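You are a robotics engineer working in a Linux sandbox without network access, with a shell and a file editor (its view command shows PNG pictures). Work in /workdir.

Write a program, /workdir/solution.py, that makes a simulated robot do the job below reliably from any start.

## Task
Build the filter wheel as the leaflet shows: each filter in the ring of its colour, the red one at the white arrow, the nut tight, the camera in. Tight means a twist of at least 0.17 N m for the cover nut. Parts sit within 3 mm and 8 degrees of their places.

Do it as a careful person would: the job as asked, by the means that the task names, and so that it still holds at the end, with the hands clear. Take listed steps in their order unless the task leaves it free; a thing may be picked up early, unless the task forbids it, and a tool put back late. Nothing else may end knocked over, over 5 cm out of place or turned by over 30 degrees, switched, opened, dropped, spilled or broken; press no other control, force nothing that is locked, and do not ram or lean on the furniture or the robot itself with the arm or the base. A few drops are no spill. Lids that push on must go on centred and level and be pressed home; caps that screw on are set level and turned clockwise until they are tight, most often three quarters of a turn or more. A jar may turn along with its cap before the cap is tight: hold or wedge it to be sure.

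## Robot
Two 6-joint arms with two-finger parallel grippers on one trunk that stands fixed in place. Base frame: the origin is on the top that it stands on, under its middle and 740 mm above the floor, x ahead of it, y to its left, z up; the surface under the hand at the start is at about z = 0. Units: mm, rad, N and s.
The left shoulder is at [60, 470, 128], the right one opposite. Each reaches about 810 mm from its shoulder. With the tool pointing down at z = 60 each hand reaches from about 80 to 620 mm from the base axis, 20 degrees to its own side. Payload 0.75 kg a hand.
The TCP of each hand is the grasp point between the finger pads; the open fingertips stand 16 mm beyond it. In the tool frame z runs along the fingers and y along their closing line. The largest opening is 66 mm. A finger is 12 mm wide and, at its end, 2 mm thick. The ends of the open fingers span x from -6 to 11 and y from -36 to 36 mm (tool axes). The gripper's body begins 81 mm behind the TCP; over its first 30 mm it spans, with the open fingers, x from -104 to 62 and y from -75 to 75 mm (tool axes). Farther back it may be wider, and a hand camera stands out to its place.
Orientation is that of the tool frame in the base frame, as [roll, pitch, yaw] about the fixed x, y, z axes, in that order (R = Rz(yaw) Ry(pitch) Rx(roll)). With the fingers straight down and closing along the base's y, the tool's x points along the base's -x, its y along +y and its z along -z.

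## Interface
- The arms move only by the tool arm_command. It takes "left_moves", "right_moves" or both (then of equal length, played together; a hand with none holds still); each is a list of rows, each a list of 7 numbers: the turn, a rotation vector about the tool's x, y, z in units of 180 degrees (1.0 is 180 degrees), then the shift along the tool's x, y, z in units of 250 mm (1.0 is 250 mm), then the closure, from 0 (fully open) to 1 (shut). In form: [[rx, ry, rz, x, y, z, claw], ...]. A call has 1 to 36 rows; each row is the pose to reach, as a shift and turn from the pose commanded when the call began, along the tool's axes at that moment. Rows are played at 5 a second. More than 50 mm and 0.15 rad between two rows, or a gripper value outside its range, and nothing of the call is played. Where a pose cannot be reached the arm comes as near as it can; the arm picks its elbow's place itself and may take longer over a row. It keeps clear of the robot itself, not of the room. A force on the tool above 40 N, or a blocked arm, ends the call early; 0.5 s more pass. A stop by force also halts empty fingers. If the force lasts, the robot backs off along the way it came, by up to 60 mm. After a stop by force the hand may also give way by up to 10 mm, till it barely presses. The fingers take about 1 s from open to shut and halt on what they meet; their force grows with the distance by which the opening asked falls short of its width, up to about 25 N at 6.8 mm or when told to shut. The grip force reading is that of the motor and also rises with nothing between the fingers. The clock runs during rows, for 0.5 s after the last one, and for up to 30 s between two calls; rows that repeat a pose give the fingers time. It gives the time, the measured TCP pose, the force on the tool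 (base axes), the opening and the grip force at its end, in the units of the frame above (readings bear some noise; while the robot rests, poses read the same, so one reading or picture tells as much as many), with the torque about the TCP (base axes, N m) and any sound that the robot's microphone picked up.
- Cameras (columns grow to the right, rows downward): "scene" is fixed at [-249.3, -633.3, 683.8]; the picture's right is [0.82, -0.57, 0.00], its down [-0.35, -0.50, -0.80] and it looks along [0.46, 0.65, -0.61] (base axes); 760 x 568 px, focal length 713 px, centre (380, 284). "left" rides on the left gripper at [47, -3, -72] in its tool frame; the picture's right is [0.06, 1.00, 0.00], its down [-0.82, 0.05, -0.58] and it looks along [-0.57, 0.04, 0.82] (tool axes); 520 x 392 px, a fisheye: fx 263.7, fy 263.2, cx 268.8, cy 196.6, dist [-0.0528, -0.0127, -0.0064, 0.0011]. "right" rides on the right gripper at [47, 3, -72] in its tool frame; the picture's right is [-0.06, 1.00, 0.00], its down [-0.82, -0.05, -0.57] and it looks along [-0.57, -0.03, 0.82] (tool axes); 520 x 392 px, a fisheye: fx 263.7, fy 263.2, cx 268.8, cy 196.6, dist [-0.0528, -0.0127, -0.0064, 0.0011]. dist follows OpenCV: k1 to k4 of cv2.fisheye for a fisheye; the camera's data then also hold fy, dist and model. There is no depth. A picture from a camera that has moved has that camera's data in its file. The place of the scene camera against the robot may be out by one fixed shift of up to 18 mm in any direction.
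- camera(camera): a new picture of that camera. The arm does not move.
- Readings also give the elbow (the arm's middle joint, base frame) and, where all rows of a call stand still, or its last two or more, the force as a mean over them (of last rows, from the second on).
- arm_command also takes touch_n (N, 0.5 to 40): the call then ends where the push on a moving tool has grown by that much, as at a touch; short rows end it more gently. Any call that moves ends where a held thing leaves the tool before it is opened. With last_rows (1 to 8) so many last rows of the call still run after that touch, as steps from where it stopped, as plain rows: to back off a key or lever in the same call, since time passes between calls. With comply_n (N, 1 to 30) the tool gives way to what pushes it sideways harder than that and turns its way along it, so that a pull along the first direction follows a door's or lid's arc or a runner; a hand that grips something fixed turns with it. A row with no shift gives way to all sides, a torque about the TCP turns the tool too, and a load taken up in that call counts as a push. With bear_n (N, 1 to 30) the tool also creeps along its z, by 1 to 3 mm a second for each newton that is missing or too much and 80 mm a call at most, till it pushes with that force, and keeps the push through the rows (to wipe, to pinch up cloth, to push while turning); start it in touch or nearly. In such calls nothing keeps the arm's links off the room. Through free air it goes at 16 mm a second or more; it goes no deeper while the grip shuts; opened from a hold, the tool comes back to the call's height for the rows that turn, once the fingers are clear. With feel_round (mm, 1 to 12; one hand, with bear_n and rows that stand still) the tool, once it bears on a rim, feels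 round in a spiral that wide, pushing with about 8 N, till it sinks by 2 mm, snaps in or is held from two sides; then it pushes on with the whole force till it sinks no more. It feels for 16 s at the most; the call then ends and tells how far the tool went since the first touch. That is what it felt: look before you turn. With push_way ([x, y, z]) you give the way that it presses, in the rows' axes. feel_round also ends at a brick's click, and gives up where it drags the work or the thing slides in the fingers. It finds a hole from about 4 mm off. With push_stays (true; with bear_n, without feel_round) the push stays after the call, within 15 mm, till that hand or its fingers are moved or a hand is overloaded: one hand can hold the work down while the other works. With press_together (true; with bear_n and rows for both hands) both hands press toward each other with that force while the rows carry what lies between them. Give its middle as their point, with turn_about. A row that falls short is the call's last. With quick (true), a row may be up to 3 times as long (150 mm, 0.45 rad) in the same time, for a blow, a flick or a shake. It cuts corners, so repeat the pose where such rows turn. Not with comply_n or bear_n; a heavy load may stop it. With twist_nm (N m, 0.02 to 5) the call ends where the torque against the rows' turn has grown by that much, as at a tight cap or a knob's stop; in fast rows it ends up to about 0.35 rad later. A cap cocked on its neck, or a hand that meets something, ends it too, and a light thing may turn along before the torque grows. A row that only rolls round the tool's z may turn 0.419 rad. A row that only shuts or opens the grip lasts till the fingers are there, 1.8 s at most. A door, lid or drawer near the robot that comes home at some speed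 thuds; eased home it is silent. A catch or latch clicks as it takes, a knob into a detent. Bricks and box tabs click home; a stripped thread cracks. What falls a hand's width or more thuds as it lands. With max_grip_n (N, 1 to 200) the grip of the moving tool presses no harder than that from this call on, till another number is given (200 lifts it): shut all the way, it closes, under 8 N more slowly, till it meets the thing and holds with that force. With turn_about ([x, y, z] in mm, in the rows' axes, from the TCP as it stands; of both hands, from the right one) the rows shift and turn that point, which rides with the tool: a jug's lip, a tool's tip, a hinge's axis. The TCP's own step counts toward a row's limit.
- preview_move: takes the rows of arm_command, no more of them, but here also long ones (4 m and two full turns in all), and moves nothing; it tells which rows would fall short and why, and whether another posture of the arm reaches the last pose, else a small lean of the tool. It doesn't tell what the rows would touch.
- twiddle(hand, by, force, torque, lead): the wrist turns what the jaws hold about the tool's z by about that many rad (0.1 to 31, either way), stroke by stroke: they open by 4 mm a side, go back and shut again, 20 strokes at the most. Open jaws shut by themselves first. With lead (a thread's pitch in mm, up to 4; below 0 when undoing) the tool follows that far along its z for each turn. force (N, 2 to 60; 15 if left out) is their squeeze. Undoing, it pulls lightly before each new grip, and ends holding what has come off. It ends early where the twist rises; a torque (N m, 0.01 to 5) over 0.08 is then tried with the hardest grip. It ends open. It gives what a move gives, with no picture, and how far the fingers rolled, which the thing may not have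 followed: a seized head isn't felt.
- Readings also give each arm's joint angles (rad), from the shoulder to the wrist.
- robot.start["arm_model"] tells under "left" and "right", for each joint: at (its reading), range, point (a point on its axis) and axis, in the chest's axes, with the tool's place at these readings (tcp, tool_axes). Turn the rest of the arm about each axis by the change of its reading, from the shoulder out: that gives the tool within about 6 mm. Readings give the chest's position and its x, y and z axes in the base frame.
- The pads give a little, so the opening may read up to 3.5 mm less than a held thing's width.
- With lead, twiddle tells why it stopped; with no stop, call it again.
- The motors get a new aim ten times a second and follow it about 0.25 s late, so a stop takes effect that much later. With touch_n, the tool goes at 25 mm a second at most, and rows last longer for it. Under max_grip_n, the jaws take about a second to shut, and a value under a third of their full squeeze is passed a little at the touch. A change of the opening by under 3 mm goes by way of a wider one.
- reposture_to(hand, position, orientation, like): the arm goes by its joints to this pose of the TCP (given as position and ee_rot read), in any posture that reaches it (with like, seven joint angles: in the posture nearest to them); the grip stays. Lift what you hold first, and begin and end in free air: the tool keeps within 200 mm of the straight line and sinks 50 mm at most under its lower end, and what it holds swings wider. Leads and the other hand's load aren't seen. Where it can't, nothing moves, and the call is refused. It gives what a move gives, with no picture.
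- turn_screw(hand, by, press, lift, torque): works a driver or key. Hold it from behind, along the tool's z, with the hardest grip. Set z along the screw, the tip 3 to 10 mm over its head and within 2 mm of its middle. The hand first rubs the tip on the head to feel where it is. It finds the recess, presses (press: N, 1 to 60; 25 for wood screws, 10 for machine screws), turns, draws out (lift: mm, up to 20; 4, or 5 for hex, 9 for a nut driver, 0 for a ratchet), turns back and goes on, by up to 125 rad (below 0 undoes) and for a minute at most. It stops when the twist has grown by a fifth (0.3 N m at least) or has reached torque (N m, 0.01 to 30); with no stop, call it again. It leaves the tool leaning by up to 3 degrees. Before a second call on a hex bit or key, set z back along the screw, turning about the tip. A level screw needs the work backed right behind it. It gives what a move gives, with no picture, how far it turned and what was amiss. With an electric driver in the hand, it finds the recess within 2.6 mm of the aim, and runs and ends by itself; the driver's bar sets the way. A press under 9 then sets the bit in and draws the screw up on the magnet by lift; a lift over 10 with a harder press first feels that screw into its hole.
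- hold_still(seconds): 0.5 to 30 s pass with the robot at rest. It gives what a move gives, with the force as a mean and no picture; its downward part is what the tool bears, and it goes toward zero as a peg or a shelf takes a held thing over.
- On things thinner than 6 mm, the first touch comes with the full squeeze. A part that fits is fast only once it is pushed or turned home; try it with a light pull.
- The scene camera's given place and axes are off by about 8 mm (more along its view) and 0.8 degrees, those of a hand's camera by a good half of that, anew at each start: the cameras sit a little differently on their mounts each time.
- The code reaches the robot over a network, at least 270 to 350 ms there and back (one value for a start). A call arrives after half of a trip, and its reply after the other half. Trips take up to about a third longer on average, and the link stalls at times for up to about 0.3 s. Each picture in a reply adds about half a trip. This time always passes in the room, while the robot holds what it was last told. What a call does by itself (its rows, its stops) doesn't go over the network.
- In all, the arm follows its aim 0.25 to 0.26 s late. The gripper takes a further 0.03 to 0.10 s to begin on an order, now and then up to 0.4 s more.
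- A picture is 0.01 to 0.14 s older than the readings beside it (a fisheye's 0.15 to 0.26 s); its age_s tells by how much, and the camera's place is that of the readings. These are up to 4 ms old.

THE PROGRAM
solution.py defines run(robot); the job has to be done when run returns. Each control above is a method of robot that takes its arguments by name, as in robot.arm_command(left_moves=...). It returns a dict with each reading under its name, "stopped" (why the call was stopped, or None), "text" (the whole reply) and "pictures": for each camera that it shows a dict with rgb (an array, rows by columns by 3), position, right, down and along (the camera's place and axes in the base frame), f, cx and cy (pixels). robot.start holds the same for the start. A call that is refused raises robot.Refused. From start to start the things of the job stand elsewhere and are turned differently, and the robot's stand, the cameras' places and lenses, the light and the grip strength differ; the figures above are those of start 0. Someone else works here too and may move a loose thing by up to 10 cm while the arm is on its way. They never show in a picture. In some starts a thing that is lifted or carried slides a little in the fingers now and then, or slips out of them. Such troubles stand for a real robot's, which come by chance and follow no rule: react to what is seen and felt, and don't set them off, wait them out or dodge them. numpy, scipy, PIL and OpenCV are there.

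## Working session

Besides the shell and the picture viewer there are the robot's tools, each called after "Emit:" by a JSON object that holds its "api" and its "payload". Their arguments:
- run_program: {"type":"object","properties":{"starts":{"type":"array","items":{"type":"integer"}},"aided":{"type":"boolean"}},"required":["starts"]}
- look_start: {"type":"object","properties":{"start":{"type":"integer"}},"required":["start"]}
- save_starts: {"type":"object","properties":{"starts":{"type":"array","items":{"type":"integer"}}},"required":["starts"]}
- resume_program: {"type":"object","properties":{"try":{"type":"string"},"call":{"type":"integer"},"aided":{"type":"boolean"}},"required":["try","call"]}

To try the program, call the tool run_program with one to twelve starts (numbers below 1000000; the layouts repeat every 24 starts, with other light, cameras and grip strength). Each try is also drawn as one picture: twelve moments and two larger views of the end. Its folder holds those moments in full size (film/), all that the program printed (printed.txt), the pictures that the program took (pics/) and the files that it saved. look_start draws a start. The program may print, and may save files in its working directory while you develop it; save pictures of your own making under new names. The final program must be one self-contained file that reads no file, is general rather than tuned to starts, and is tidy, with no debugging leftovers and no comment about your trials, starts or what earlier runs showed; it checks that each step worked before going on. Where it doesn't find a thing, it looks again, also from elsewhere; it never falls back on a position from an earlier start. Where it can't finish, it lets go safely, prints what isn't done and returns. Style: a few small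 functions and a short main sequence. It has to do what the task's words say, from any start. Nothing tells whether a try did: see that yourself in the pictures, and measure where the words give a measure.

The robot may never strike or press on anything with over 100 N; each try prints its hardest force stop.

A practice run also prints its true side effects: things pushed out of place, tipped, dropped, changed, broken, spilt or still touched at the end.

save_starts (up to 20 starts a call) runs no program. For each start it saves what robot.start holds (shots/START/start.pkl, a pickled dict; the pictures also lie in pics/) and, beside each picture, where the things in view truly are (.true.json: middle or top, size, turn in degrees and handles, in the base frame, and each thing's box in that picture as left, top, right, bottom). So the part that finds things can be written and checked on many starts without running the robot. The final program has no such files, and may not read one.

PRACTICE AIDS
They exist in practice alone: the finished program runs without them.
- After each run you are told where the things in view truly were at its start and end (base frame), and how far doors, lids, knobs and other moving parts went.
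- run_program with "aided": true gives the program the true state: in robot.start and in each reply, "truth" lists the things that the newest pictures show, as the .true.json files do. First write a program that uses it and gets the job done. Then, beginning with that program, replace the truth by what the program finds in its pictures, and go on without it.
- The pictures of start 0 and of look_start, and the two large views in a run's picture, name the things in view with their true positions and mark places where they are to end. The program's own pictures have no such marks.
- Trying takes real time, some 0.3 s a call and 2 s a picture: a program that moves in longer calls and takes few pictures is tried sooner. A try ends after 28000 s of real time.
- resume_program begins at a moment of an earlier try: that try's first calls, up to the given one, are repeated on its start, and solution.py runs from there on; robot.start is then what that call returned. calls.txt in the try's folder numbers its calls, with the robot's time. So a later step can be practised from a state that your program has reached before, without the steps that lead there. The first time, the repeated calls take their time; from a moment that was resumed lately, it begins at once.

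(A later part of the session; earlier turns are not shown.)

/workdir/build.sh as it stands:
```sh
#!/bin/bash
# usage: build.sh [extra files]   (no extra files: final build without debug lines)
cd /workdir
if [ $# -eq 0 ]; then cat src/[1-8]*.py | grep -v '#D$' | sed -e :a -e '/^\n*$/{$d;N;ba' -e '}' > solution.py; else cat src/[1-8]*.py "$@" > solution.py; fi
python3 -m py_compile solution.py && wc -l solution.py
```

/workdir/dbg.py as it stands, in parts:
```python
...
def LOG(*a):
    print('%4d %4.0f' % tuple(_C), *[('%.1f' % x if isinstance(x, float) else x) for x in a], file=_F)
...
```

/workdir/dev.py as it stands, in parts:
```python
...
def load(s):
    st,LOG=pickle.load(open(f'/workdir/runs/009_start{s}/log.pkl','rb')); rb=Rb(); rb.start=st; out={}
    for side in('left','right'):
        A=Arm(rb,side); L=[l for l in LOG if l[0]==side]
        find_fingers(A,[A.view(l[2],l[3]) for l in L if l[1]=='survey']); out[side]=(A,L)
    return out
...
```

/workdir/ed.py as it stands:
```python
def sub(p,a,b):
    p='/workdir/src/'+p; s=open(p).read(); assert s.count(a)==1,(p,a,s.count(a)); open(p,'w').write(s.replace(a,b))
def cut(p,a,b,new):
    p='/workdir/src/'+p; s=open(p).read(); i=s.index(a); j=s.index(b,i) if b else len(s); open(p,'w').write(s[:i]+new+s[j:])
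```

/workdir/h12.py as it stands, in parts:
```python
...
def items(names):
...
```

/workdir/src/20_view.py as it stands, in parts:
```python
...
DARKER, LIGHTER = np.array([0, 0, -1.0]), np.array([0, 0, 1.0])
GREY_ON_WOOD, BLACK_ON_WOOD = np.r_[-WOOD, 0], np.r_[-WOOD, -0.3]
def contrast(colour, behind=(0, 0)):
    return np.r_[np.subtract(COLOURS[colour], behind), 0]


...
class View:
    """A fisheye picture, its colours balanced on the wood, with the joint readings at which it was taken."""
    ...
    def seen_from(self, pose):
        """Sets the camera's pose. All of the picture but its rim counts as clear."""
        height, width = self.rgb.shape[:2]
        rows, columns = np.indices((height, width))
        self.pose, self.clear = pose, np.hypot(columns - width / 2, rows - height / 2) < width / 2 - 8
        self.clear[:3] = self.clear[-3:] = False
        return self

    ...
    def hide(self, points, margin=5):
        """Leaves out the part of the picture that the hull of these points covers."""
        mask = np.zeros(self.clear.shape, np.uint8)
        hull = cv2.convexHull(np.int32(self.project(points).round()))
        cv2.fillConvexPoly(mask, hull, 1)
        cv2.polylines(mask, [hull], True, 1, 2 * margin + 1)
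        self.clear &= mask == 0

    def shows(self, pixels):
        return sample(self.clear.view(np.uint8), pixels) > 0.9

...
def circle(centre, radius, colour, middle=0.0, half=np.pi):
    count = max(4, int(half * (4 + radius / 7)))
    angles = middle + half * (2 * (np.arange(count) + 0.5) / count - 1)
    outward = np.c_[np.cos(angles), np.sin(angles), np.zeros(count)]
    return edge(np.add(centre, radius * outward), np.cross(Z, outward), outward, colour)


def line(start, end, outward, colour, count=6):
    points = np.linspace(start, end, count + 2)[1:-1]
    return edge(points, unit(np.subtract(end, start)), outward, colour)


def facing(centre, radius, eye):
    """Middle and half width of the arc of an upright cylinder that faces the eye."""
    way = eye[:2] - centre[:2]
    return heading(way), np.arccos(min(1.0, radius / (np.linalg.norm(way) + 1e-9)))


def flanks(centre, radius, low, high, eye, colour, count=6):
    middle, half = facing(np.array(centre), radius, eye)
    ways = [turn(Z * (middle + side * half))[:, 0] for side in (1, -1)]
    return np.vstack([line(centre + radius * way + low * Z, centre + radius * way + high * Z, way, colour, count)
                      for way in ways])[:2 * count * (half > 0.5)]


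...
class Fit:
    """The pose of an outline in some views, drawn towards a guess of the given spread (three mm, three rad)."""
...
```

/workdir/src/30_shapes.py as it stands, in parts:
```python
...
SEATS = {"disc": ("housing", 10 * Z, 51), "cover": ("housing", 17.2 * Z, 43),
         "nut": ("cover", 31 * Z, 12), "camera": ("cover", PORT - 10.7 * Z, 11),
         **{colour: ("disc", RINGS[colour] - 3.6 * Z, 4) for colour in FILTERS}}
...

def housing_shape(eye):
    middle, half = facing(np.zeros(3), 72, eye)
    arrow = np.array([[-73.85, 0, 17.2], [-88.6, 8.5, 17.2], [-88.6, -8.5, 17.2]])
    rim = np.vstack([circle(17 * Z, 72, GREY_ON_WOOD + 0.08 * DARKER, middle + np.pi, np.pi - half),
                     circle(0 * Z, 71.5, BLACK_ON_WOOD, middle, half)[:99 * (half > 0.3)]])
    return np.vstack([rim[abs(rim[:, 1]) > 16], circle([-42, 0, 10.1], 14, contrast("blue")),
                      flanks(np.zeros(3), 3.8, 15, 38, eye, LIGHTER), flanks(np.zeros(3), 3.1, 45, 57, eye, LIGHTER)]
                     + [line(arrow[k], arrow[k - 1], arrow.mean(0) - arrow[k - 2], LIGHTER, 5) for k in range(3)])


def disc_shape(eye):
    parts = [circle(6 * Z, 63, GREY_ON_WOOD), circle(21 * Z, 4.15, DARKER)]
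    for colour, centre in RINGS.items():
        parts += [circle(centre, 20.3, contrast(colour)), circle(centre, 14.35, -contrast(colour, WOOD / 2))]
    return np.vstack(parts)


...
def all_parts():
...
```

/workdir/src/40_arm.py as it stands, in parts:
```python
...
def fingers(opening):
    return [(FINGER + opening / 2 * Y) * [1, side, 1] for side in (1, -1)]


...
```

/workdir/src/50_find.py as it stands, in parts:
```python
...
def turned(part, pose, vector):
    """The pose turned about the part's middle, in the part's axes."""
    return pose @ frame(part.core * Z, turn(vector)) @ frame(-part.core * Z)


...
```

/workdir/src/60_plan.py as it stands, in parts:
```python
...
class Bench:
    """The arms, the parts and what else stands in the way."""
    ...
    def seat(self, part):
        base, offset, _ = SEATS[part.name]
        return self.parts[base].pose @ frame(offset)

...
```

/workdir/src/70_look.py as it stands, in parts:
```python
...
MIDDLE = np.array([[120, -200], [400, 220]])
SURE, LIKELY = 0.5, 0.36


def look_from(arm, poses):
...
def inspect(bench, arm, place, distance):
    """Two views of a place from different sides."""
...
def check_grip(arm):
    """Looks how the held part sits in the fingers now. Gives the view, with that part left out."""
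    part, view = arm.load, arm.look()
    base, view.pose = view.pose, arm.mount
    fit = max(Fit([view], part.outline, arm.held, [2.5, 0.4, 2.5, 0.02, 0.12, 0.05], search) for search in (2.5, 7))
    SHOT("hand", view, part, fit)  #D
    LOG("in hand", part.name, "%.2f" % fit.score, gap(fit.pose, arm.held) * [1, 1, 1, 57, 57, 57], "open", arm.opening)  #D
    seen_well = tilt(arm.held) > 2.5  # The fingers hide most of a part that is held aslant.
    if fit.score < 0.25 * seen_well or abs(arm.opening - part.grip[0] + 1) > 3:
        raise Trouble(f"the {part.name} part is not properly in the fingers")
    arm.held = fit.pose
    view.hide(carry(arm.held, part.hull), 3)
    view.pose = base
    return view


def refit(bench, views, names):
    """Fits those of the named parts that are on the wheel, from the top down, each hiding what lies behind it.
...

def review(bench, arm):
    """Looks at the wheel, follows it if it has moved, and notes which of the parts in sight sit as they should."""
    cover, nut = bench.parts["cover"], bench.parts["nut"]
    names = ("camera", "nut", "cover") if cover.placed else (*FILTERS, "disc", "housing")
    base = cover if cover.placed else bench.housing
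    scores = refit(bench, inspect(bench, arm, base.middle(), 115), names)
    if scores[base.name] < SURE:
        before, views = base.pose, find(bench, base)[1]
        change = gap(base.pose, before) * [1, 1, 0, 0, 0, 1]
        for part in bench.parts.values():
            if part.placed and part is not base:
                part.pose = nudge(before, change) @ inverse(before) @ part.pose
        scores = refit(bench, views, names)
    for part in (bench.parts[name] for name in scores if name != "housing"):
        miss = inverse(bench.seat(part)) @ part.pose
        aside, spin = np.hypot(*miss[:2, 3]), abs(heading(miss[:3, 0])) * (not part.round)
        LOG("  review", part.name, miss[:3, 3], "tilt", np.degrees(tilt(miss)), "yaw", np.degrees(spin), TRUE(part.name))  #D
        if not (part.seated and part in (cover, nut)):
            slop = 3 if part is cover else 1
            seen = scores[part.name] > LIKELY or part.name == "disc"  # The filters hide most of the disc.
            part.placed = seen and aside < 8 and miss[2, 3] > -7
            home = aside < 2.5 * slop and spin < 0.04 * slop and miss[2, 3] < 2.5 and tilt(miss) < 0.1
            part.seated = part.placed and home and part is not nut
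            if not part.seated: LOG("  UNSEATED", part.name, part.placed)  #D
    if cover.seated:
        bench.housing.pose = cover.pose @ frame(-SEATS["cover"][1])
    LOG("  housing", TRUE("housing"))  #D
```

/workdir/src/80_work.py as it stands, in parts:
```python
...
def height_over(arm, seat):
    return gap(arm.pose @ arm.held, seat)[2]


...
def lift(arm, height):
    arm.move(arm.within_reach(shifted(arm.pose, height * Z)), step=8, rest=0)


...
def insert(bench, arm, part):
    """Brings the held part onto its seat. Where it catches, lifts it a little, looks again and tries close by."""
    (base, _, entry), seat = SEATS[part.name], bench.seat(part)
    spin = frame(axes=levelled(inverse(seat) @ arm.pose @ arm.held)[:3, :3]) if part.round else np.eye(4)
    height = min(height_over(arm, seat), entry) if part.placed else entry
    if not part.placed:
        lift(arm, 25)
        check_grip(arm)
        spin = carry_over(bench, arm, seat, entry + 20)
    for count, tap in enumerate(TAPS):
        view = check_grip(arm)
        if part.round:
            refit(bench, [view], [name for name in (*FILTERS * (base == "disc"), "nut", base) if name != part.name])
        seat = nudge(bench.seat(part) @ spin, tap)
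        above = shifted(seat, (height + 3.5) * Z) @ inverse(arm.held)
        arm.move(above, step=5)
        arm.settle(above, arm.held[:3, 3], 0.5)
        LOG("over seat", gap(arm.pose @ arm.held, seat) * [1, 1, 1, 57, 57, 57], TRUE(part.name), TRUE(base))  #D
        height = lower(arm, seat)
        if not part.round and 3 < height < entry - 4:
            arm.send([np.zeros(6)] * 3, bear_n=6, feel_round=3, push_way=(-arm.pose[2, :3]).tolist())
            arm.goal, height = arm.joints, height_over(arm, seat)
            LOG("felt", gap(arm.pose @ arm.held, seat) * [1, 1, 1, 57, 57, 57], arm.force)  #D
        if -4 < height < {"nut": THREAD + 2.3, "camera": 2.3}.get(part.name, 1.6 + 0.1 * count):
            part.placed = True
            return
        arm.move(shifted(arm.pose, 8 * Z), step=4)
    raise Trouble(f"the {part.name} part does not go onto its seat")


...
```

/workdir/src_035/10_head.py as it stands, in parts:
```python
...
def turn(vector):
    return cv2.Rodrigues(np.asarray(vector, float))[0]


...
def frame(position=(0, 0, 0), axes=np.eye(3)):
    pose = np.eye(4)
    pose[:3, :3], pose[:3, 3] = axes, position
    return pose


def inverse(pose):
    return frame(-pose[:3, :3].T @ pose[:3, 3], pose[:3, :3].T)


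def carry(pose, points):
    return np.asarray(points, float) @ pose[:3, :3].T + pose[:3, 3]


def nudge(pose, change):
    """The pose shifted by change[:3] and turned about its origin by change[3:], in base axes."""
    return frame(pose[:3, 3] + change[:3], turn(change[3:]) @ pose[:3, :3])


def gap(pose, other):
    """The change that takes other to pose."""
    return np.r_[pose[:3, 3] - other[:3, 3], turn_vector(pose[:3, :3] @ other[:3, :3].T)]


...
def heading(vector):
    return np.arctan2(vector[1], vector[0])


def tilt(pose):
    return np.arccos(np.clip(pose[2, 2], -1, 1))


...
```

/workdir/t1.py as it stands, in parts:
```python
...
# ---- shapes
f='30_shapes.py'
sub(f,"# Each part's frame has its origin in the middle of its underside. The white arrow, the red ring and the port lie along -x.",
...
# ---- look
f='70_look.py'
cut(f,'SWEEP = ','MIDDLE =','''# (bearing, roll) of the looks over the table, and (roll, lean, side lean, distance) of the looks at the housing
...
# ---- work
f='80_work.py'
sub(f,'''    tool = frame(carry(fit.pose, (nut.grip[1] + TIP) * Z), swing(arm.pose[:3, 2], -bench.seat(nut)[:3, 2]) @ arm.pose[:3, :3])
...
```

```bash
cd /workdir && export OMP_NUM_THREADS=1 && cat > q1.py <<'EOF'
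from dev import *
import os
P=all_parts()
def job(d):
    out=[]
    if not os.path.exists(d+'/shots.pkl'): return out
    prev={}
    for c,tag,n,pic,pose,clear,fit in pickle.load(open(d+'/shots.pkl','rb')):
        if tag!='hand' or n not in('cover','disc'): continue
        v=View(pic).seen_from(pose); v.clear=clear; part=P[n]
        r=[]
        for spin in (0,0.1,-0.1,0.2,-0.2,0.35,-0.35):
            f=max(Fit([v],part.outline,turned(part,fit[0],Z*spin),[2.5,0.4,2.5,0.02,0.12,0.05],s) for s in(2.5,7))
            r.append((f.score,np.degrees(heading((inverse(fit[0])@f.pose)[:3,0]))))
        out.append('%s %d %s %.2f lean %2.0f port %4.0f | '%(d[5:],c,n,fit[1],180-np.degrees(tilt(fit[0])),np.degrees(heading(-fit[0][:3,0])))+'  '.join('%.2f/%5.1f'%x for x in r)+(' <<<' if max(r)[0]>fit[1]+0.03 and abs(max(r)[1])>1.5 else ''))
    return out
from multiprocessing import Pool
for o in Pool(2).imap(job,sys.argv[1:]): print('\n'.join(o))
EOF
python3 q1.py runs/036* runs/035* runs/034* > q1.txt; grep -c . q1.txt; grep "<<<" q1.txt; echo; grep cover q1.txt | awk '!s[$1]++' 
```

```text
176
036_start101 480 cover 0.33 lean  6 port -155 | 0.43/  5.4  0.57/  8.7  0.36/ -4.5  0.58/  9.7  0.43/-10.5  0.39/ 19.8  0.37/-20.0 <<<
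036_start101 493 cover 0.42 lean  7 port -157 | 0.50/  7.3  0.55/  8.1  0.40/ -4.6  0.56/  8.7  0.44/-11.0  0.35/ 18.2  0.34/-19.8 <<<

036_start100 384 cover 0.81 lean  0 port   30 | 0.82/  0.1  0.81/  0.2  0.82/  0.0  0.39/  8.8  0.46/ -9.5  0.36/ 19.8  0.45/-20.4
036_start101 449 cover 0.76 lean  9 port -150 | 0.76/  0.1  0.77/  0.6  0.76/ -0.2  0.47/ 11.0  0.48/-10.6  0.45/ 21.9  0.43/-20.7
036_start102 377 cover 0.89 lean  0 port   30 | 0.89/ -0.0  0.89/  0.0  0.88/ -0.1  0.34/ 12.1  0.41/-11.4  0.34/ 18.3  0.42/-20.7
036_start103 652 cover 0.84 lean  0 port   30 | 0.84/ -0.0  0.84/  0.1  0.84/ -0.2  0.36/ 14.9  0.44/-10.9  0.34/ 18.6  0.45/-20.9
036_start108 334 cover 0.81 lean  0 port  150 | 0.82/  0.1  0.81/  0.2  0.82/ -0.0  0.48/  9.5  0.52/-12.0  0.42/ 19.5  0.51/-20.3
036_start111 347 cover 0.90 lean  0 port   30 | 0.90/  0.0  0.90/  0.2  0.90/ -0.0  0.36/ 10.8  0.46/-10.3  0.31/ 19.8  0.47/-19.5
036_start113 364 cover 0.55 lean  0 port  151 | 0.76/  0.2  0.76/  0.3  0.76/  0.1  0.47/  9.3  0.55/-11.8  0.45/ 20.0  0.51/-21.1
036_start116 350 cover 0.81 lean 17 port   31 | 0.81/ -0.0  0.80/  0.1  0.81/ -0.1  0.39/ 11.2  0.48/-10.3  0.33/ 20.7  0.48/-21.2
036_start117 330 cover 0.85 lean  0 port   31 | 0.85/  0.1  0.85/  0.3  0.85/ -0.0  0.42/  8.8  0.45/-10.3  0.33/ 20.0  0.46/-20.7
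035_start72 432 cover 0.75 lean  0 port  150 | 0.76/ -0.0  0.75/  0.1  0.77/ -0.1  0.47/  9.2  0.52/-10.6  0.43/ 20.1  0.48/-19.4
035_start80 396 cover 0.75 lean  8 port -150 | 0.75/  0.2  0.76/  0.6  0.75/ -0.3  0.44/ 11.3  0.49/-11.8  0.47/ 20.3  0.41/-19.7
035_start81 335 cover 0.86 lean  0 port   30 | 0.85/  0.0  0.85/  0.2  0.86/ -0.1  0.41/ 10.4  0.46/-10.2  0.35/ 20.1  0.43/-20.6
035_start88 382 cover 0.86 lean  1 port   30 | 0.86/  0.0  0.86/  0.1  0.86/ -0.1  0.36/ 11.2  0.47/-11.4  0.33/ 19.5  0.49/-20.5
035_start90 338 cover 0.80 lean  1 port  150 | 0.80/  0.0  0.78/  0.1  0.80/ -0.0  0.46/  9.0  0.56/ -9.3  0.44/ 20.0  0.52/-19.1
034_start58 388 cover 0.87 lean  0 port   29 | 0.88/ -0.0  0.88/  0.0  0.88/ -0.2  0.37/ 10.5  0.48/-11.1  0.31/ 19.5  0.46/-17.3
034_start59 341 cover 0.78 lean  8 port  135 | 0.79/  0.0  0.51/  9.2  0.78/ -0.1  0.50/  9.3  0.53/ -9.1  0.49/ 20.1  0.54/-19.5
034_start61 476 cover 0.71 lean  8 port   31 | 0.71/  0.0  0.72/  0.2  0.72/ -0.1  0.39/ 10.8  0.44/-11.2  0.35/ 20.4  0.47/-21.5
034_start62 413 cover 0.80 lean  0 port   -0 | 0.82/  0.0  0.81/  0.1  0.82/  0.0  0.40/  9.1  0.39/ -9.4  0.45/ 19.6  0.40/-21.6
034_start67 357 cover 0.81 lean  0 port   30 | 0.82/  0.1  0.81/  0.4  0.81/ -0.0  0.39/  8.2  0.44/ -8.2  0.35/ 18.9  0.41/-20.4
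034_start70 399 cover 0.88 lean  1 port   30 | 0.88/ -0.1  0.88/  0.0  0.88/ -0.1  0.38/ 11.2  0.50/ -9.7  0.31/ 18.6  0.46/-20.0
034_start71 366 cover 0.75 lean  1 port    0 | 0.74/  0.0  0.76/  0.0  0.75/ -0.0  0.36/ 10.5  0.36/-11.6  0.47/ 19.4  0.32/-19.9
034_start73 358 cover 0.84 lean  9 port   30 | 0.84/ -0.0  0.83/  0.0  0.84/ -0.1  0.34/ 11.6  0.42/-10.5  0.31/ 19.1  0.44/-21.4
034_start74 359 cover 0.86 lean  0 port   30 | 0.86/ -0.0  0.86/  0.2  0.87/ -0.2  0.37/  9.0  0.42/ -9.5  0.30/ 20.4  0.42/-20.4
034_start75 423 cover 0.81 lean  1 port   30 | 0.81/  0.0  0.80/  0.3  0.81/ -0.1  0.42/  6.8  0.45/ -8.9  0.32/ 20.1  0.42/-19.1
```

```bash
cd /workdir && export OMP_NUM_THREADS=1 && grep "start101.*cover" q1.txt | head -6; cat > q2.py <<'EOF'
from dev import *
import os,collections
P=all_parts(); H=P['housing']; C=P['cover']
def job(d):
    out=[]
    if not os.path.exists(d+'/shots.pkl'): return out
    G=collections.defaultdict(list)
    for c,tag,n,pic,pose,clear,fit in pickle.load(open(d+'/shots.pkl','rb')):
        if tag=='refit' and n=='cover': G[c].append((pic,pose,clear,fit))
    for c,L in [x for x in G.items() if len(x[1])==2][:3]:
        views=[]
        for pic,pose,clear,fit in L:
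            v=View(pic).seen_from(pose); v.clear=clear.copy(); v.hide(carry(fit[0],C.hull),2); views.append(v)
        h=fit[0]@frame(-SEATS['cover'][1]); r=[]
        for spin in (0,0.08,-0.08,0.16,-0.16):
            g=nudge(h,np.r_[1,-1,0,0,0,spin])
            f=Fit(views,H.shape,g,H.spread*[0.4,0.4,0.4,0.5,0.5,0.3],2.5)
            if f.score<0.62:
                w=max(Fit(views,H.shape,turned(H,g,Z*s),H.spread,10) for s in(0,0.2,-0.2,0.4,-0.4))
                f=w if w.score>max(f.score+0.1,LIKELY) else f
            m=inverse(h)@f.pose
            r.append('%.2f %4.1f %4.1f %5.1f'%(f.score,np.hypot(*m[:2,3]),m[2,3],np.degrees(heading(m[:3,0]))))
        out.append('%s %d | '%(d[5:],c)+' | '.join(r))
    return out
from multiprocessing import Pool
for o in Pool(2).imap(job,sys.argv[1:]):
    if o: print('\n'.join(o))
EOF
python3 q2.py runs/036* runs/035*
```

```text
036_start101 449 cover 0.76 lean  9 port -150 | 0.76/  0.1  0.77/  0.6  0.76/ -0.2  0.47/ 11.0  0.48/-10.6  0.45/ 21.9  0.43/-20.7
036_start101 451 cover 0.75 lean  9 port -150 | 0.77/  0.1  0.76/  0.5  0.77/ -0.2  0.46/ 11.2  0.48/-11.8  0.46/ 22.1  0.41/-20.0
036_start101 456 cover 0.64 lean  8 port -152 | 0.67/  0.3  0.69/  0.8  0.70/ -0.9  0.49/  9.9  0.47/-11.4  0.44/ 18.4  0.40/-20.0
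036_start101 480 cover 0.33 lean  6 port -155 | 0.43/  5.4  0.57/  8.7  0.36/ -4.5  0.58/  9.7  0.43/-10.5  0.39/ 19.8  0.37/-20.0 <<<
036_start101 493 cover 0.42 lean  7 port -157 | 0.50/  7.3  0.55/  8.1  0.40/ -4.6  0.56/  8.7  0.44/-11.0  0.35/ 18.2  0.34/-19.8 <<<
036_start101 530 cover 0.75 lean  0 port  -30 | 0.75/ -0.0  0.74/  0.2  0.75/ -0.3  0.36/  8.9  0.30/-11.0  0.34/ 20.3  0.25/-19.8
036_start100 419 | 0.19  1.1  0.5  -0.2 | 0.19  0.7  0.5   0.1 | 0.19  1.8  0.4  -0.7 | 0.02  1.8 -0.1  12.9 | 0.02  1.1  0.1 -11.4
036_start100 584 | 0.19  0.9  0.3  -0.1 | 0.19  0.3  0.5   0.4 | 0.19  1.7  0.2  -0.7 | 0.02  1.5 -0.3  10.2 | 0.03  1.1  0.1 -11.4
036_start100 629 | 0.19  1.0  0.5  -0.2 | 0.05  1.2  0.2   4.0 | 0.19  1.7  0.4  -0.8 | 0.03  1.7 -0.0  12.7 | 0.03  1.1  0.1 -11.7
036_start101 511 | 0.06  1.0  0.1   0.4 | 0.08  1.0  0.2   6.7 | 0.09  0.3  0.4  -4.2 | 0.08  1.0  0.3   7.0 | 0.27  0.4  0.3  -9.7
036_start101 515 | 0.07  0.6  0.1   0.6 | 0.10  0.6  0.2   6.7 | 0.11  0.5  0.3  -3.0 | 0.10  0.5  0.3   7.0 | 0.27  0.7 -0.1  -9.9
036_start101 546 | 0.03  1.4  0.0   1.0 | 0.03  1.3 -0.2   1.8 | 0.03  1.1  0.2  -4.7 | 0.00  1.4 -0.0   9.2 | 0.19  0.4  0.2 -10.0
036_start102 414 | 0.34  0.7  0.1   0.0 | 0.18  0.7  0.2   5.5 | 0.34  0.6 -0.0  -0.1 | 0.17  0.6  0.0   8.5 | 0.15  0.6 -0.0 -10.5
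036_start102 560 | 0.34  0.5  0.5   0.2 | 0.18  0.5  0.4   6.0 | 0.32  0.3  0.2  -0.0 | 0.15  0.4  0.3  10.1 | 0.17  0.5  0.2 -10.7
036_start102 597 | 0.34  0.3 -0.4   0.2 | 0.20  0.4 -0.3   5.0 | 0.32  0.3 -0.4   0.1 | 0.17  0.5 -0.2   8.6 | 0.17  0.6 -0.0 -10.1
036_start103 688 | 0.21  0.8 -0.3  -0.2 | 0.04  1.1  0.2   4.2 | 0.21  1.4 -0.4  -0.7 | 0.03  1.6 -0.7  10.5 | 0.03  1.1  0.1 -11.4
036_start103 899 | 0.22  0.9 -0.4  -0.5 | 0.03  1.1  0.1   4.7 | 0.22  1.7 -0.5  -1.0 | 0.03  1.6 -0.2  10.5 | 0.03  0.9 -0.4 -11.7
036_start103 993 | 0.22  0.8 -0.3  -0.1 | 0.04  1.2  0.2   4.5 | 0.22  1.4 -0.4  -0.6 | 0.04  1.6 -0.5  10.5 | 0.03  1.1  0.1 -11.3
036_start108 368 | 0.35  0.1  0.3   0.4 | 0.18  0.1  0.3   4.9 | 0.35  0.1  0.3   0.4 | 0.15  0.1  0.3   8.7 | 0.15  0.1  0.1 -10.1
036_start108 592 | 0.34  1.0 -0.0  -0.6 | 0.08  1.1 -0.0   3.3 | 0.12  0.9  0.1  -2.7 | 0.03  1.5 -0.0  11.9 | 0.02  1.1  0.5 -11.6
036_start108 633 | 0.36  0.3  0.5   0.4 | 0.20  0.3  0.5   5.0 | 0.37  0.3  0.4   0.3 | 0.15  0.4  0.4   8.5 | 0.16  0.4  0.1 -10.5
036_start111 378 | 0.19  1.1 -0.2  -0.2 | 0.05  1.2  0.1   4.7 | 0.19  1.7 -0.3  -0.7 | 0.02  1.5 -0.0  10.2 | 0.03  1.1  0.1 -11.4
036_start111 535 | 0.19  1.2 -0.2   0.0 | 0.23  0.7 -0.3   0.4 | 0.05  0.8  0.2  -5.0 | 0.05  1.8 -0.6  12.0 | 0.04  0.6  0.1 -12.1
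036_start111 581 | 0.19  0.8 -0.1  -0.1 | 0.19  0.2  0.0   0.5 | 0.19  1.5 -0.2  -0.6 | 0.01  1.6 -0.0  10.3 | 0.03  1.1  0.1 -11.4
036_start113 396 | 0.19  1.1  0.5  -0.2 | 0.04  1.1  0.2   4.3 | 0.19  1.9  0.3  -0.8 | 0.00  1.4  0.0   9.0 | 0.03  1.1  0.1 -11.5
036_start113 539 | 0.19  0.9  0.5  -0.2 | 0.04  1.1  0.2   4.1 | 0.19  1.6  0.4  -0.7 | 0.01  1.4  0.0   8.7 | 0.03  1.1  0.1 -11.6
036_start113 586 | 0.19  1.0  0.6  -0.4 | 0.03  1.2  0.2   4.6 | 0.19  1.7  0.5  -0.9 | 0.03  1.7 -0.0  12.3 | 0.03  1.0  0.1 -11.9
036_start116 383 | 0.37  0.9  0.3   0.3 | 0.37  0.9  0.4   0.3 | 0.37  0.9  0.3   0.2 | 0.37  0.9  0.3   0.3 | 0.37  0.9  0.2   0.3
036_start116 541 | 0.34  0.4  0.0   0.5 | 0.18  0.4  0.1   5.3 | 0.36  0.4 -0.1   0.3 | 0.15  0.3 -0.2   8.5 | 0.15  0.3 -0.0 -10.4
036_start116 613 | 0.39  0.8  0.1   0.9 | 0.39  0.8 -0.0   0.9 | 0.39  0.8  0.3   0.8 | 0.39  0.8 -0.0   0.9 | 0.39  0.8 -0.0   0.9
036_start117 365 | 0.35  0.6  0.2   0.7 | 0.35  0.7  0.3   0.8 | 0.34  0.6  0.3   0.6 | 0.14  0.5  0.1  11.1 | 0.16  0.6  0.1  -9.9
036_start117 507 | 0.37  0.3  0.3   0.8 | 0.37  0.1  0.2   0.8 | 0.37  0.3  0.4   0.7 | 0.37  0.1  0.1   0.8 | 0.37  0.1  0.1   0.9
036_start117 585 | 0.37  0.5  0.2   0.9 | 0.37  0.6 -0.0   1.0 | 0.37  0.6  0.0   1.1 | 0.37  0.6  0.0   1.0 | 0.37  0.6 -0.0   1.0
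035_start72 463 | 0.20  0.6  0.1  -0.4 | 0.04  1.1  0.1   4.0 | 0.20  1.2  0.0  -0.9 | 0.03  1.7 -0.0  12.2 | 0.03  1.0  0.1 -11.9
035_start72 614 | 0.20  0.5  0.1  -0.4 | 0.04  1.1  0.1   4.3 | 0.19  1.1 -0.0  -0.9 | 0.03  1.7 -0.1  12.6 | 0.03  1.0  0.1 -11.8
035_start72 655 | 0.19  0.7  0.1  -0.3 | 0.04  1.1  0.1   4.9 | 0.19  1.3  0.0  -0.8 | 0.01  1.4  0.0   8.8 | 0.03  1.1  0.1 -11.6
035_start80 469 | 0.47  0.5 -0.2  -0.1 | 0.47  0.6 -0.5  -0.0 | 0.47  0.5 -0.2  -0.1 | 0.47  0.6 -0.4  -0.0 | 0.47  0.6 -0.4  -0.0
035_start80 632 | 0.32  0.5 -0.2   0.1 | 0.19  0.4 -0.3   4.8 | 0.32  0.5 -0.2  -0.0 | 0.15  0.5  0.3   8.7 | 0.15  0.4  0.1 -10.4
035_start80 678 | 0.33  0.7 -0.2   0.3 | 0.19  0.7 -0.1   4.8 | 0.33  0.7 -0.2   0.2 | 0.17  0.7 -0.1   8.9 | 0.15  0.7 -0.0 -10.0
035_start81 372 | 0.33  0.5  0.3   0.4 | 0.18  0.5  0.4   5.1 | 0.33  0.4  0.2   0.3 | 0.15  0.5  0.4   8.9 | 0.14  0.5  0.1 -10.0
035_start81 527 | 0.34  0.2  0.1   0.4 | 0.18  0.2  0.2   5.0 | 0.35  0.2 -0.1   0.2 | 0.14  0.3  0.4   9.3 | 0.14  0.2  0.0  -9.7
035_start81 571 | 0.34  0.8  0.5   0.8 | 0.21  1.0  0.7   2.0 | 0.34  0.8  0.4   0.6 | 0.16  0.9  0.6   8.8 | 0.17  0.8  0.1 -10.3
035_start88 419 | 0.20  1.1  0.3  -0.2 | 0.04  1.1  0.2   3.9 | 0.19  1.8  0.1  -0.7 | 0.00  1.2  0.0   9.0 | 0.03  1.1  0.1 -11.4
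035_start88 560 | 0.19  1.0  0.3  -0.0 | 0.19  0.4  0.4   0.4 | 0.19  1.7  0.2  -0.6 | 0.02  1.7 -0.3  10.8 | 0.03  1.1  0.1 -11.4
035_start88 623 | 0.20  0.8  0.3   0.0 | 0.04  1.1  0.2   3.8 | 0.19  1.4  0.2  -0.4 | 0.00  1.1  0.1   8.8 | 0.02  1.1  0.1 -11.4
035_start90 368 | 0.24  0.6 -0.2  -0.6 | 0.04  1.1  0.1   4.7 | 0.24  1.3 -0.3  -1.1 | 0.06  1.7 -1.3  11.2 | 0.03  1.0 -0.1 -11.9
035_start90 400 | 0.32  0.9 -0.2   0.4 | 0.11  0.6  0.3   5.5 | 0.31  0.9 -0.3   0.3 | 0.09  0.2 -0.1  10.1 | 0.13  0.6  0.0 -10.5
035_start90 556 | 0.18  0.7 -0.5  -0.2 | 0.10  0.8 -0.3   4.3 | 0.18  0.9 -0.6  -0.4 | 0.02  0.4  0.3  10.4 | 0.08  0.8  0.3 -11.2
```

```bash
cd /workdir && cat > t3.py <<'EOF'
from ed import *
f='30_shapes.py'
cut(f,'def housing_shape','def disc_shape','''def arrow_shape(eye):
    corners = np.array([[-73.85, 0, 17.2], [-88.6, 8.5, 17.2], [-88.6, -8.5, 17.2]])
    return np.vstack([line(corners[k], corners[k - 1], corners.mean(0) - corners[k - 2], LIGHTER, 5) for k in range(3)])


def housing_shape(eye):
    middle, half = facing(np.zeros(3), 72, eye)
    rim = np.vstack([circle(17 * Z, 72, GREY_ON_WOOD + 0.08 * DARKER, middle + np.pi, np.pi - half),
                     circle(0 * Z, 71.5, BLACK_ON_WOOD, middle, half)[:99 * (half > 0.3)]])
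    shaft = [flanks(np.zeros(3), 3.8, 15, 38, eye, LIGHTER), flanks(np.zeros(3), 3.1, 45, 57, eye, LIGHTER)]
    return np.vstack([rim[abs(rim[:, 1]) > 16], circle([-42, 0, 10.1], 14, contrast("blue")), *shaft, arrow_shape(eye)])


''')
f='70_look.py'
sub(f,'''    fit = max(Fit([view], part.outline, arm.held, [2.5, 0.4, 2.5, 0.02, 0.12, 0.05], search) for search in (2.5, 7))
''','''    fit = max(Fit([view], part.outline, arm.held, IN_HAND, search) for search in (2.5, 7))
    if fit.score < 0.7 and not part.round:  # It may have turned in the fingers.
        guesses = [turned(part, fit.pose, Z * spin) for spin in (0, 0.1, -0.1, 0.2, -0.2)]
        fit = max(fit, *(Fit([view], part.outline, guess, IN_HAND, 7) for guess in guesses))
        fit = max(fit, Fit([view], part.outline, fit.pose, IN_HAND, 2.5))
''')
sub(f,'''SURE, LIKELY = 0.5, 0.36
''','''SURE, LIKELY = 0.5, 0.36
IN_HAND = [2.5, 0.4, 2.5, 0.02, 0.12, 0.05]  # how far a held part may shift and turn
''')
sub(f,'''def review(bench, arm):''','''def follow_arrow(bench, views):
    """With the cover on the shaft, sets the hidden housing under it and turns that to where its arrow shows."""
    housing, cover = bench.housing, bench.parts["cover"]
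    shift = gap(cover.pose, bench.seat(cover))[:3]
    if -5 < shift[2] < 20 and tilt(cover.pose) < 0.1:
        guesses = [nudge(housing.pose, np.r_[shift[:2], 0, 0, 0, spin]) for spin in np.linspace(-0.3, 0.3, 13)]
        fit = max(Fit(views, arrow_shape, guess, [0.4, 0.4, 0.7, 0.003, 0.003, 0.1], 3) for guess in guesses)
        LOG("  arrow %.2f" % fit.score, gap(fit.pose, housing.pose) * [1, 1, 1, 57, 57, 57])  #D
        if fit.score > SURE:
            housing.pose = fit.pose


def review(bench, arm):''')
sub(f,'''    scores = refit(bench, inspect(bench, arm, base.middle(), 115), names)
''','''    views = inspect(bench, arm, base.middle(), 115)
    scores = refit(bench, views, names)
''')
sub(f,'''        scores = refit(bench, views, names)
    for part in (bench.parts[name] for name in scores''','''        scores = refit(bench, views, names)
    if cover.placed and not cover.seated:
        follow_arrow(bench, views)
    for part in (bench.parts[name] for name in scores''')
f='80_work.py'
sub(f,'''    height = min(height_over(arm, seat), entry) if part.placed else entry
''','''    if part.placed and part.name == "cover":  # Its lug has to clear the guide pin.
        lift(arm, 18 - min(height_over(arm, seat), 15))
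    height = min(height_over(arm, seat), entry) if part.placed else entry
''')
EOF
python3 t3.py; cat stage.py; cat drop.py; cat stage2.py | head -40; cat > q3.py <<'EOF'
from dev import *
import os,collections
P=all_parts(); H=P['housing']; C=P['cover']
def job(d):
    out=[]
    if not os.path.exists(d+'/shots.pkl'): return out
    G=collections.defaultdict(list)
    for c,tag,n,pic,pose,clear,fit in pickle.load(open(d+'/shots.pkl','rb')):
        if tag=='refit' and n=='cover': G[c].append((pic,pose,clear,fit))
    s=d[5:]
    for c,L in [x for x in G.items() if len(x[1])==2][:4]:
        views=[]
        for pic,pose,clear,fit in L:
            v=View(pic).seen_from(pose); v.clear=clear.copy(); v.hide(carry(fit[0],C.hull),2); views.append(v)
        h=fit[0]@frame(-SEATS['cover'][1])
        fits=[Fit(views,arrow_shape,nudge(h,np.r_[0,0,0,0,0,sp+0.025]),[0.4, 0.4, 0.7, 0.003, 0.003, 0.1],3) for sp in np.linspace(-.3,.3,13)]
        f=max(fits); y=lambda f:np.degrees(heading((inverse(h)@f.pose)[:3,0]))
        s+=' | %d %.2f %5.1f (%.2f)'%(c,f.score,y(f),max([g.score for g in fits if abs(y(g)-y(f))>2]+[0]))
    return [s] if G else []
from multiprocessing import Pool
for o in Pool(2).imap(job,sys.argv[1:]):
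    if o: print('\n'.join(o))
EOF
export OMP_NUM_THREADS=1; python3 q3.py runs/036* runs/035* runs/034*
```

```text
def build(bench):
    for name in ('nut','camera'):
        part=bench.parts[name]; bench.failures=0
        for k in range(4):
            LOG("=====",name,k); SAVE(bench)
            try:
                arm,views=find(bench,part)
                if tilt(part.pose)<0.3: LOG('upright',TRUE(name)); break
                grip,place=bench.plan(arm,part)
                grasp(bench, arm, part, grip, views)
                set_down(bench, arm, place)
            except bench.troubles as trouble:
                LOG("TROUBLE", trouble); let_go(bench); bench.failures+=1
    return []

_carry_over, _dropped = carry_over, set()
_rng = np.random.default_rng(int(time.time()))
def carry_over(bench, arm, seat, height):
    name = arm.load.name
    if name not in _dropped and height != 30:
        _dropped.add(name); play = Arm.play; f = _rng.uniform(0, 1) ** 0.5; here = arm.pose[:3, 3]
        total = np.hypot(*(here - seat[:3, 3])[:2])
        def dropping(self, poses, rest=1, keep=0.0, **o):
            for k, p in enumerate(poses):
                if np.hypot(*(p[:3, 3] - seat[:3, 3])[:2]) < max(12, total * (1 - f)):
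                    Arm.play = play; play(self, poses[:k + 1], 0); self.grip(self.load.grip[0] + 14); self.grip(0)
                    self.look(); LOG("DROPPED", name, (self.pose @ self.held)[:3, 3], TRUE(name)); raise Trouble("dropped on purpose")
            return play(self, poses, rest, keep, **o)
        Arm.play = dropping
        try: return _carry_over(bench, arm, seat, height)
        finally: Arm.play = play
    return _carry_over(bench, arm, seat, height)

_fit_part, _staged = fit_part, set()
def restage(bench, part, place_of, leans):
    known = part.pose; arm, views = find(bench, part); place = place_of(arm)
    if known[:3, 2] @ part.pose[:3, 2] < 0: LOG("WRONG WAY"); part.pose = Fit(views, part.shape, known, part.spread).pose
    for cost, grip in bench.grips(arm, part, place, leans):
        if arm.reaches(part.pose @ grip, 44): break
    LOG("STAGE cost", cost); grasp(bench, arm, part, grip, views); set_down(bench, arm, place); arm.look(); LOG("STAGED", TRUE(part.name))
def fit_part(bench, part):
    if part.name == "yellow": raise KeyError("end of test")
    if part.name in ("green", "blue") and part.name not in _staged:
        _staged.add(part.name)
        restage(bench, part, lambda arm: bench.free_place(arm, part, lying=True), [0.64, 0.72, 0.8, 0.88])
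        if True:
            restage(bench, part, lambda arm: bench.free_place(arm, part) @ frame(12.5 * Z, turn(X * np.pi)), [2.2, 2.36, 2.5])
        part.pose = frame(part.middle() * [1, 1, 0] + [8, -6, 9])
    return _fit_part(bench, part)
036_start100 | 419 0.96   0.5 (0.14) | 584 0.98   0.4 (0.15) | 629 0.91   0.4 (0.16)
036_start101 | 511 0.98 -10.1 (0.21) | 515 0.96 -10.2 (0.26) | 546 0.96  -9.7 (0.19) | 551 0.96  -9.5 (0.23)
036_start102 | 414 0.93   0.4 (0.17) | 560 0.97   0.2 (0.20) | 597 0.96   0.7 (0.20)
036_start103 | 688 0.95   0.3 (0.23) | 899 0.95   0.2 (0.16) | 993 0.95   0.4 (0.12)
036_start108 | 368 0.98   0.4 (0.20) | 592 0.97   0.1 (0.21) | 633 0.97   0.3 (0.20)
036_start111 | 378 0.94   0.5 (0.16) | 535 0.94   0.8 (0.21) | 581 0.97   0.5 (0.20) | 673 0.94   0.7 (0.17)
036_start113 | 396 0.95   0.4 (0.18) | 539 0.96   0.3 (0.19) | 586 0.88   0.1 (0.21)
036_start116 | 383 0.93   0.7 (0.17) | 541 0.96   0.4 (0.18) | 613 0.93   1.1 (0.17)
036_start117 | 365 0.97   0.9 (0.21) | 507 0.98   0.9 (0.22) | 585 0.97   1.1 (0.22)
035_start72 | 463 0.99  -0.0 (0.15) | 614 0.99  -0.1 (0.16) | 655 0.98   0.1 (0.18)
035_start80 | 469 0.92   0.1 (0.15) | 632 0.94   0.3 (0.19) | 678 0.93   0.8 (0.17)
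035_start81 | 372 1.00   0.6 (0.19) | 527 0.98   0.5 (0.21) | 571 0.96   1.0 (0.18)
035_start88 | 419 0.98   0.4 (0.15) | 560 0.97   0.5 (0.16) | 623 0.99   0.5 (0.14)
035_start90 | 368 0.93  -0.1 (0.16) | 400 0.94  -0.1 (0.17) | 556 0.90   0.0 (0.26) | 602 0.95  -0.1 (0.14)
034_start58 | 425 0.97  -0.1 (0.17) | 579 0.97   0.0 (0.17) | 624 0.98   0.1 (0.16)
034_start59 | 374 0.97   0.7 (0.18) | 554 0.97   0.8 (0.20) | 594 0.99   0.9 (0.29)
034_start61 | 541 0.94   1.2 (0.18) | 701 0.86   0.0 (0.17) | 748 0.88  -0.3 (0.21)
034_start62 | 450 0.99   0.5 (0.18) | 483 0.94   0.5 (0.22) | 507 0.99   0.5 (0.30) | 652 0.98   0.4 (0.15)
034_start67 | 389 0.98  -0.4 (0.17) | 524 0.96  -0.2 (0.20) | 568 0.95  -0.1 (0.15)
034_start70 | 430 0.98   0.9 (0.21) | 600 0.98   1.2 (0.19) | 644 0.97   1.0 (0.15)
034_start71 | 398 0.85   0.4 (0.26) | 554 0.96   0.4 (0.20) | 580 0.96   0.5 (0.14) | 624 0.58   0.7 (0.13)
034_start73 | 402 0.97   0.1 (0.20) | 579 0.88   0.2 (0.20) | 607 0.89   0.2 (0.23) | 654 0.96   0.4 (0.19)
034_start74 | 389 0.94  -0.1 (0.16) | 576 0.92  -0.1 (0.14) | 616 0.97  -0.0 (0.17)
034_start75 | 459 0.97   0.4 (0.17) | 644 0.95   0.6 (0.16) | 683 0.96   0.5 (0.20)
```

```bash
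cd /workdir && cat > stage3.py <<'EOF'

_insert, _spun = insert, []
def insert(bench, arm, part):
    if part.name != "cover" or _spun: return _insert(bench, arm, part)
    _spun.append(1); seat = Bench.seat; off = np.radians(np.random.default_rng(int(time.time())).choice([-12, -9.5, 9.5, 12, 6, -6]))
    LOG("STAGED yaw", np.degrees(off)); Bench.seat = lambda self, p: seat(self, p) @ frame(axes=turn(Z * off * (p.name == "cover")))
    try: return _insert(bench, arm, part)
    finally: Bench.seat = seat
_screw = screw
def screw(*a): raise KeyError("end of test")
EOF
./build.sh dbg.py stage3.py
```

```text
1446 solution.py
```

Emit:
{"api": "run_program", "payload": {"starts": [101,102,113,117,116], "aided": true}}

```text
start 101: the program ran to its end; ended at 1010 s after 534 calls; force stops 0; side effects: wheel nut is still touched; picture: runs/037_start101/film.png
truly, at the start (base frame, mm): filter disc middle [285.0, 228.0, 20.0], turned -40.0 degrees; red filter middle [184.0, 425.0, 13.0], turned -147.0 degrees; yellow filter middle [154.0, 251.0, 11.0], turned -90.0 degrees; green filter middle [331.0, 359.0, 15.0], turned -93.0 degrees; blue filter middle [253.0, 338.0, 15.0], turned -90.0 degrees; purple filter middle [329.0, 431.0, 11.0], turned 85.0 degrees; wheel cover middle [234.0, -123.0, 25.0], turned 85.0 degrees; planet camera middle [275.0, -357.0, 21.0], turned 13.0 degrees; cover nut middle [115.0, -316.0, 8.0], turned 138.0 degrees; wheel housing middle [264.0, 60.0, 39.0], turned -90.0 degrees; filter wheel board middle [265.0, 60.0, 5.0], turned -90.0 degrees; filter wheel leaflet middle [509.0, 115.0, 133.0], turned -91.0 degrees; yellow plug middle [378.0, -366.0, 7.0], turned -90.0 degrees; yellow lead middle [263.0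, -398.0, 3.0]
truly, at the end (base frame, mm): wheel cover middle [274.0, 59.0, 41.0], turned -90.0 degrees; planet camera middle [275.0, -357.0, 21.0], turned 13.0 degrees; cover nut middle [265.0, 60.0, 69.0], turned 57.0 degrees; wheel housing middle [264.0, 60.0, 39.0], turned -90.0 degrees; filter wheel board middle [265.0, 60.0, 5.0], turned -90.0 degrees; filter wheel leaflet middle [509.0, 115.0, 133.0], turned -91.0 degrees; yellow plug middle [378.0, -366.0, 7.0], turned -90.0 degrees
Trying again: the right hand was stopped in row 24 (right hand): the held thing left the tool; the commanded pose is now the measured one
Trying again: the left hand was stopped in row 11 (left hand): the held thing left the tool; the commanded pose is now the measured one
EXC , part)
    ~~~~~^^^^^^^^^^^^^^^^^^
  File "solution.py", line 1446, in screw
    def screw(*a): raise KeyError("end of test")
                   ^^^^^^^^^^^^^^^^^^^^^^^^^^^^^
KeyError: 'end of test'

start 102: the program ran to its end; ended at 828 s after 460 calls; force stops 0; side effects: wheel nut is still touched; picture: runs/037_start102/film.png
truly, at the start (base frame, mm): filter disc middle [285.0, 177.0, 20.0], turned -40.0 degrees; red filter middle [181.0, 368.0, 15.0], turned 127.0 degrees; yellow filter middle [111.0, 280.0, 6.0], turned -54.0 degrees; green filter middle [320.0, 290.0, 15.0], turned -90.0 degrees; blue filter middle [253.0, 288.0, 15.0], turned -90.0 degrees; purple filter middle [189.0, 438.0, 6.0], turned 59.0 degrees; wheel cover middle [148.0, -216.0, 23.0], turned -51.0 degrees; planet camera middle [302.0, -341.0, 39.0], turned -14.0 degrees; cover nut middle [224.0, -382.0, 8.0], turned 112.0 degrees; filter wheel leaflet middle [506.0, 8.0, 133.0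], turned -93.0 degrees; wheel housing middle [264.0, 10.0, 39.0], turned -90.0 degrees; filter wheel board middle [265.0, 10.0, 5.0], turned -90.0 degrees; yellow plug middle [377.0, -416.0, 7.0], turned -90.0 degrees; yellow lead middle [263.0, -448.0, 3.0]; yellow plug middle [377.0, -480.0, 7.0], turned -90.0 degrees
truly, at the end (base frame, mm): wheel cover middle [274.0, 13.0, 41.0], turned -91.0 degrees; planet camera middle [302.0, -341.0, 39.0], turned -14.0 degrees; cover nut middle [265.0, 12.0, 69.0], turned 105.0 degrees; wheel housing middle [264.0, 12.0, 39.0], turned -90.0 degrees; filter wheel board middle [265.0, 10.0, 5.0], turned -90.0 degrees; filter wheel leaflet middle [506.0, 8.0, 133.0], turned -93.0 degrees; yellow plug middle [377.0, -416.0, 7.0], turned -90.0 degrees
EXC , part)
    ~~~~~^^^^^^^^^^^^^^^^^^
  File "solution.py", line 1446, in screw
    def screw(*a): raise KeyError("end of test")
                   ^^^^^^^^^^^^^^^^^^^^^^^^^^^^^
KeyError: 'end of test'

start 113: the program ran to its end; ended at 845 s after 488 calls; force stops 0; side effects: wheel nut is still touched; picture: runs/037_start113/film.png
truly, at the start (base frame, mm): filter disc middle [285.0, 127.0, 20.0], turned -40.0 degrees; red filter middle [222.0, 312.0, 15.0], turned 135.0 degrees; yellow filter middle [154.0, 212.0, 11.0], turned -141.0 degrees; green filter middle [419.0, 257.0, 6.0], turned -32.0 degrees; blue filter middle [253.0, 238.0, 15.0], turned -90.0 degrees; purple filter middle [319.0, 309.0, 15.0], turned 53.0 degrees; wheel cover middle [188.0, -229.0, 25.0], turned -180.0 degrees; planet camera middle [397.0, -279.0, 30.0], turned -180.0 degrees; cover nut middle [210.0, -345.0, 17.0], turned -90.0 degrees; wheel housing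 middle [264.0, -40.0, 39.0], turned -90.0 degrees; filter wheel leaflet middle [492.0, -22.0, 133.0], turned -90.0 degrees; filter wheel board middle [265.0, -40.0, 5.0], turned -90.0 degrees; yellow plug middle [377.0, -466.0, 7.0], turned -90.0 degrees; yellow lead middle [263.0, -498.0, 3.0]
truly, at the end (base frame, mm): wheel cover middle [276.0, -39.0, 41.0], turned -90.0 degrees; planet camera middle [397.0, -279.0, 30.0], turned -180.0 degrees; cover nut middle [266.0, -39.0, 69.0], turned -58.0 degrees; wheel housing middle [265.0, -39.0, 39.0], turned -90.0 degrees; filter wheel board middle [265.0, -40.0, 5.0], turned -90.0 degrees; filter wheel leaflet middle [492.0, -22.0, 133.0], turned -90.0 degrees
EXC , part)
    ~~~~~^^^^^^^^^^^^^^^^^^
  File "solution.py", line 1446, in screw
    def screw(*a): raise KeyError("end of test")
                   ^^^^^^^^^^^^^^^^^^^^^^^^^^^^^
KeyError: 'end of test'

start 117: the program ran to its end; ended at 975 s after 519 calls; force stops 0; side effects: wheel nut is still touched; picture: runs/037_start117/film.png
truly, at the start (base frame, mm): filter disc middle [285.0, 177.0, 20.0], turned -40.0 degrees; red filter middle [219.0, 379.0, 12.0], turned 35.0 degrees; yellow filter middle [156.0, 252.0, 11.0], turned 69.0 degrees; green filter middle [320.0, 290.0, 15.0], turned -90.0 degrees; blue filter middle [253.0, 288.0, 15.0], turned -90.0 degrees; purple filter middle [420.0, 440.0, 6.0], turned 41.0 degrees; wheel cover middle [269.0, -168.0, 25.0], turned -90.0 degrees; planet camera middle [309.0, -393.0, 19.0], turned -177.0 degrees; cover nut middle [194.0, -339.0, 17.0], turned 143.0 degrees; filter wheel leaflet middle [508.0, -10.0, 133.0], turned -91.0 degrees; wheel housing middle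 [264.0, 10.0, 39.0], turned -90.0 degrees; filter wheel board middle [265.0, 10.0, 5.0], turned -90.0 degrees; yellow plug middle [377.0, -416.0, 7.0], turned -85.0 degrees; yellow lead middle [263.0, -449.0, 3.0]
truly, at the end (base frame, mm): wheel cover middle [274.0, 13.0, 41.0], turned -91.0 degrees; planet camera middle [309.0, -393.0, 19.0], turned -177.0 degrees; cover nut middle [264.0, 13.0, 69.0], turned 163.0 degrees; wheel housing middle [264.0, 13.0, 39.0], turned -91.0 degrees; filter wheel board middle [265.0, 10.0, 5.0], turned -90.0 degrees; filter wheel leaflet middle [508.0, -10.0, 133.0], turned -91.0 degrees
Trying again: the purple part is no longer where it was
EXC , part)
    ~~~~~^^^^^^^^^^^^^^^^^^
  File "solution.py", line 1446, in screw
    def screw(*a): raise KeyError("end of test")
                   ^^^^^^^^^^^^^^^^^^^^^^^^^^^^^
KeyError: 'end of test'

start 116: the program ran to its end; ended at 857 s after 501 calls; force stops 0; side effects: wheel nut is still touched; picture: runs/037_start116/film.png
truly, at the start (base frame, mm): filter disc middle [285.0, 227.0, 20.0], turned -40.0 degrees; red filter middle [262.0, 511.0, 6.0], turned -60.0 degrees; yellow filter middle [57.0, 273.0, 6.0], turned -136.0 degrees; green filter middle [320.0, 340.0, 15.0], turned -90.0 degrees; blue filter middle [253.0, 338.0, 15.0], turned -90.0 degrees; purple filter middle [263.0, 395.0, 15.0], turned 54.0 degrees; wheel cover middle [269.0, -118.0, 25.0], turned -90.0 degrees; planet camera middle [262.0, -349.0, 20.0], turned -171.0 degrees; cover nut middle [182.0, -268.0, 17.0], turned -87.0 degrees; wheel housing middle [264.0, 60.0, 39.0], turned -90.0 degrees; filter wheel board middle [265.0, 60.0, 5.0], turned -90.0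 degrees; filter wheel leaflet middle [496.0, 192.0, 133.0], turned -93.0 degrees; yellow plug middle [377.0, -366.0, 7.0], turned -90.0 degrees; yellow lead middle [263.0, -398.0, 3.0]
truly, at the end (base frame, mm): wheel cover middle [275.0, 60.0, 41.0], turned -90.0 degrees; planet camera middle [262.0, -349.0, 20.0], turned -171.0 degrees; cover nut middle [265.0, 60.0, 69.0], turned -59.0 degrees; wheel housing middle [265.0, 60.0, 39.0], turned -90.0 degrees; filter wheel board middle [265.0, 60.0, 5.0], turned -90.0 degrees; filter wheel leaflet middle [496.0, 192.0, 133.0], turned -93.0 degrees; yellow plug middle [377.0, -366.0, 7.0], turned -90.0 degrees
EXC , part)
    ~~~~~^^^^^^^^^^^^^^^^^^
  File "solution.py", line 1446, in screw
    def screw(*a): raise KeyError("end of test")
                   ^^^^^^^^^^^^^^^^^^^^^^^^^^^^^
KeyError: 'end of test'
```

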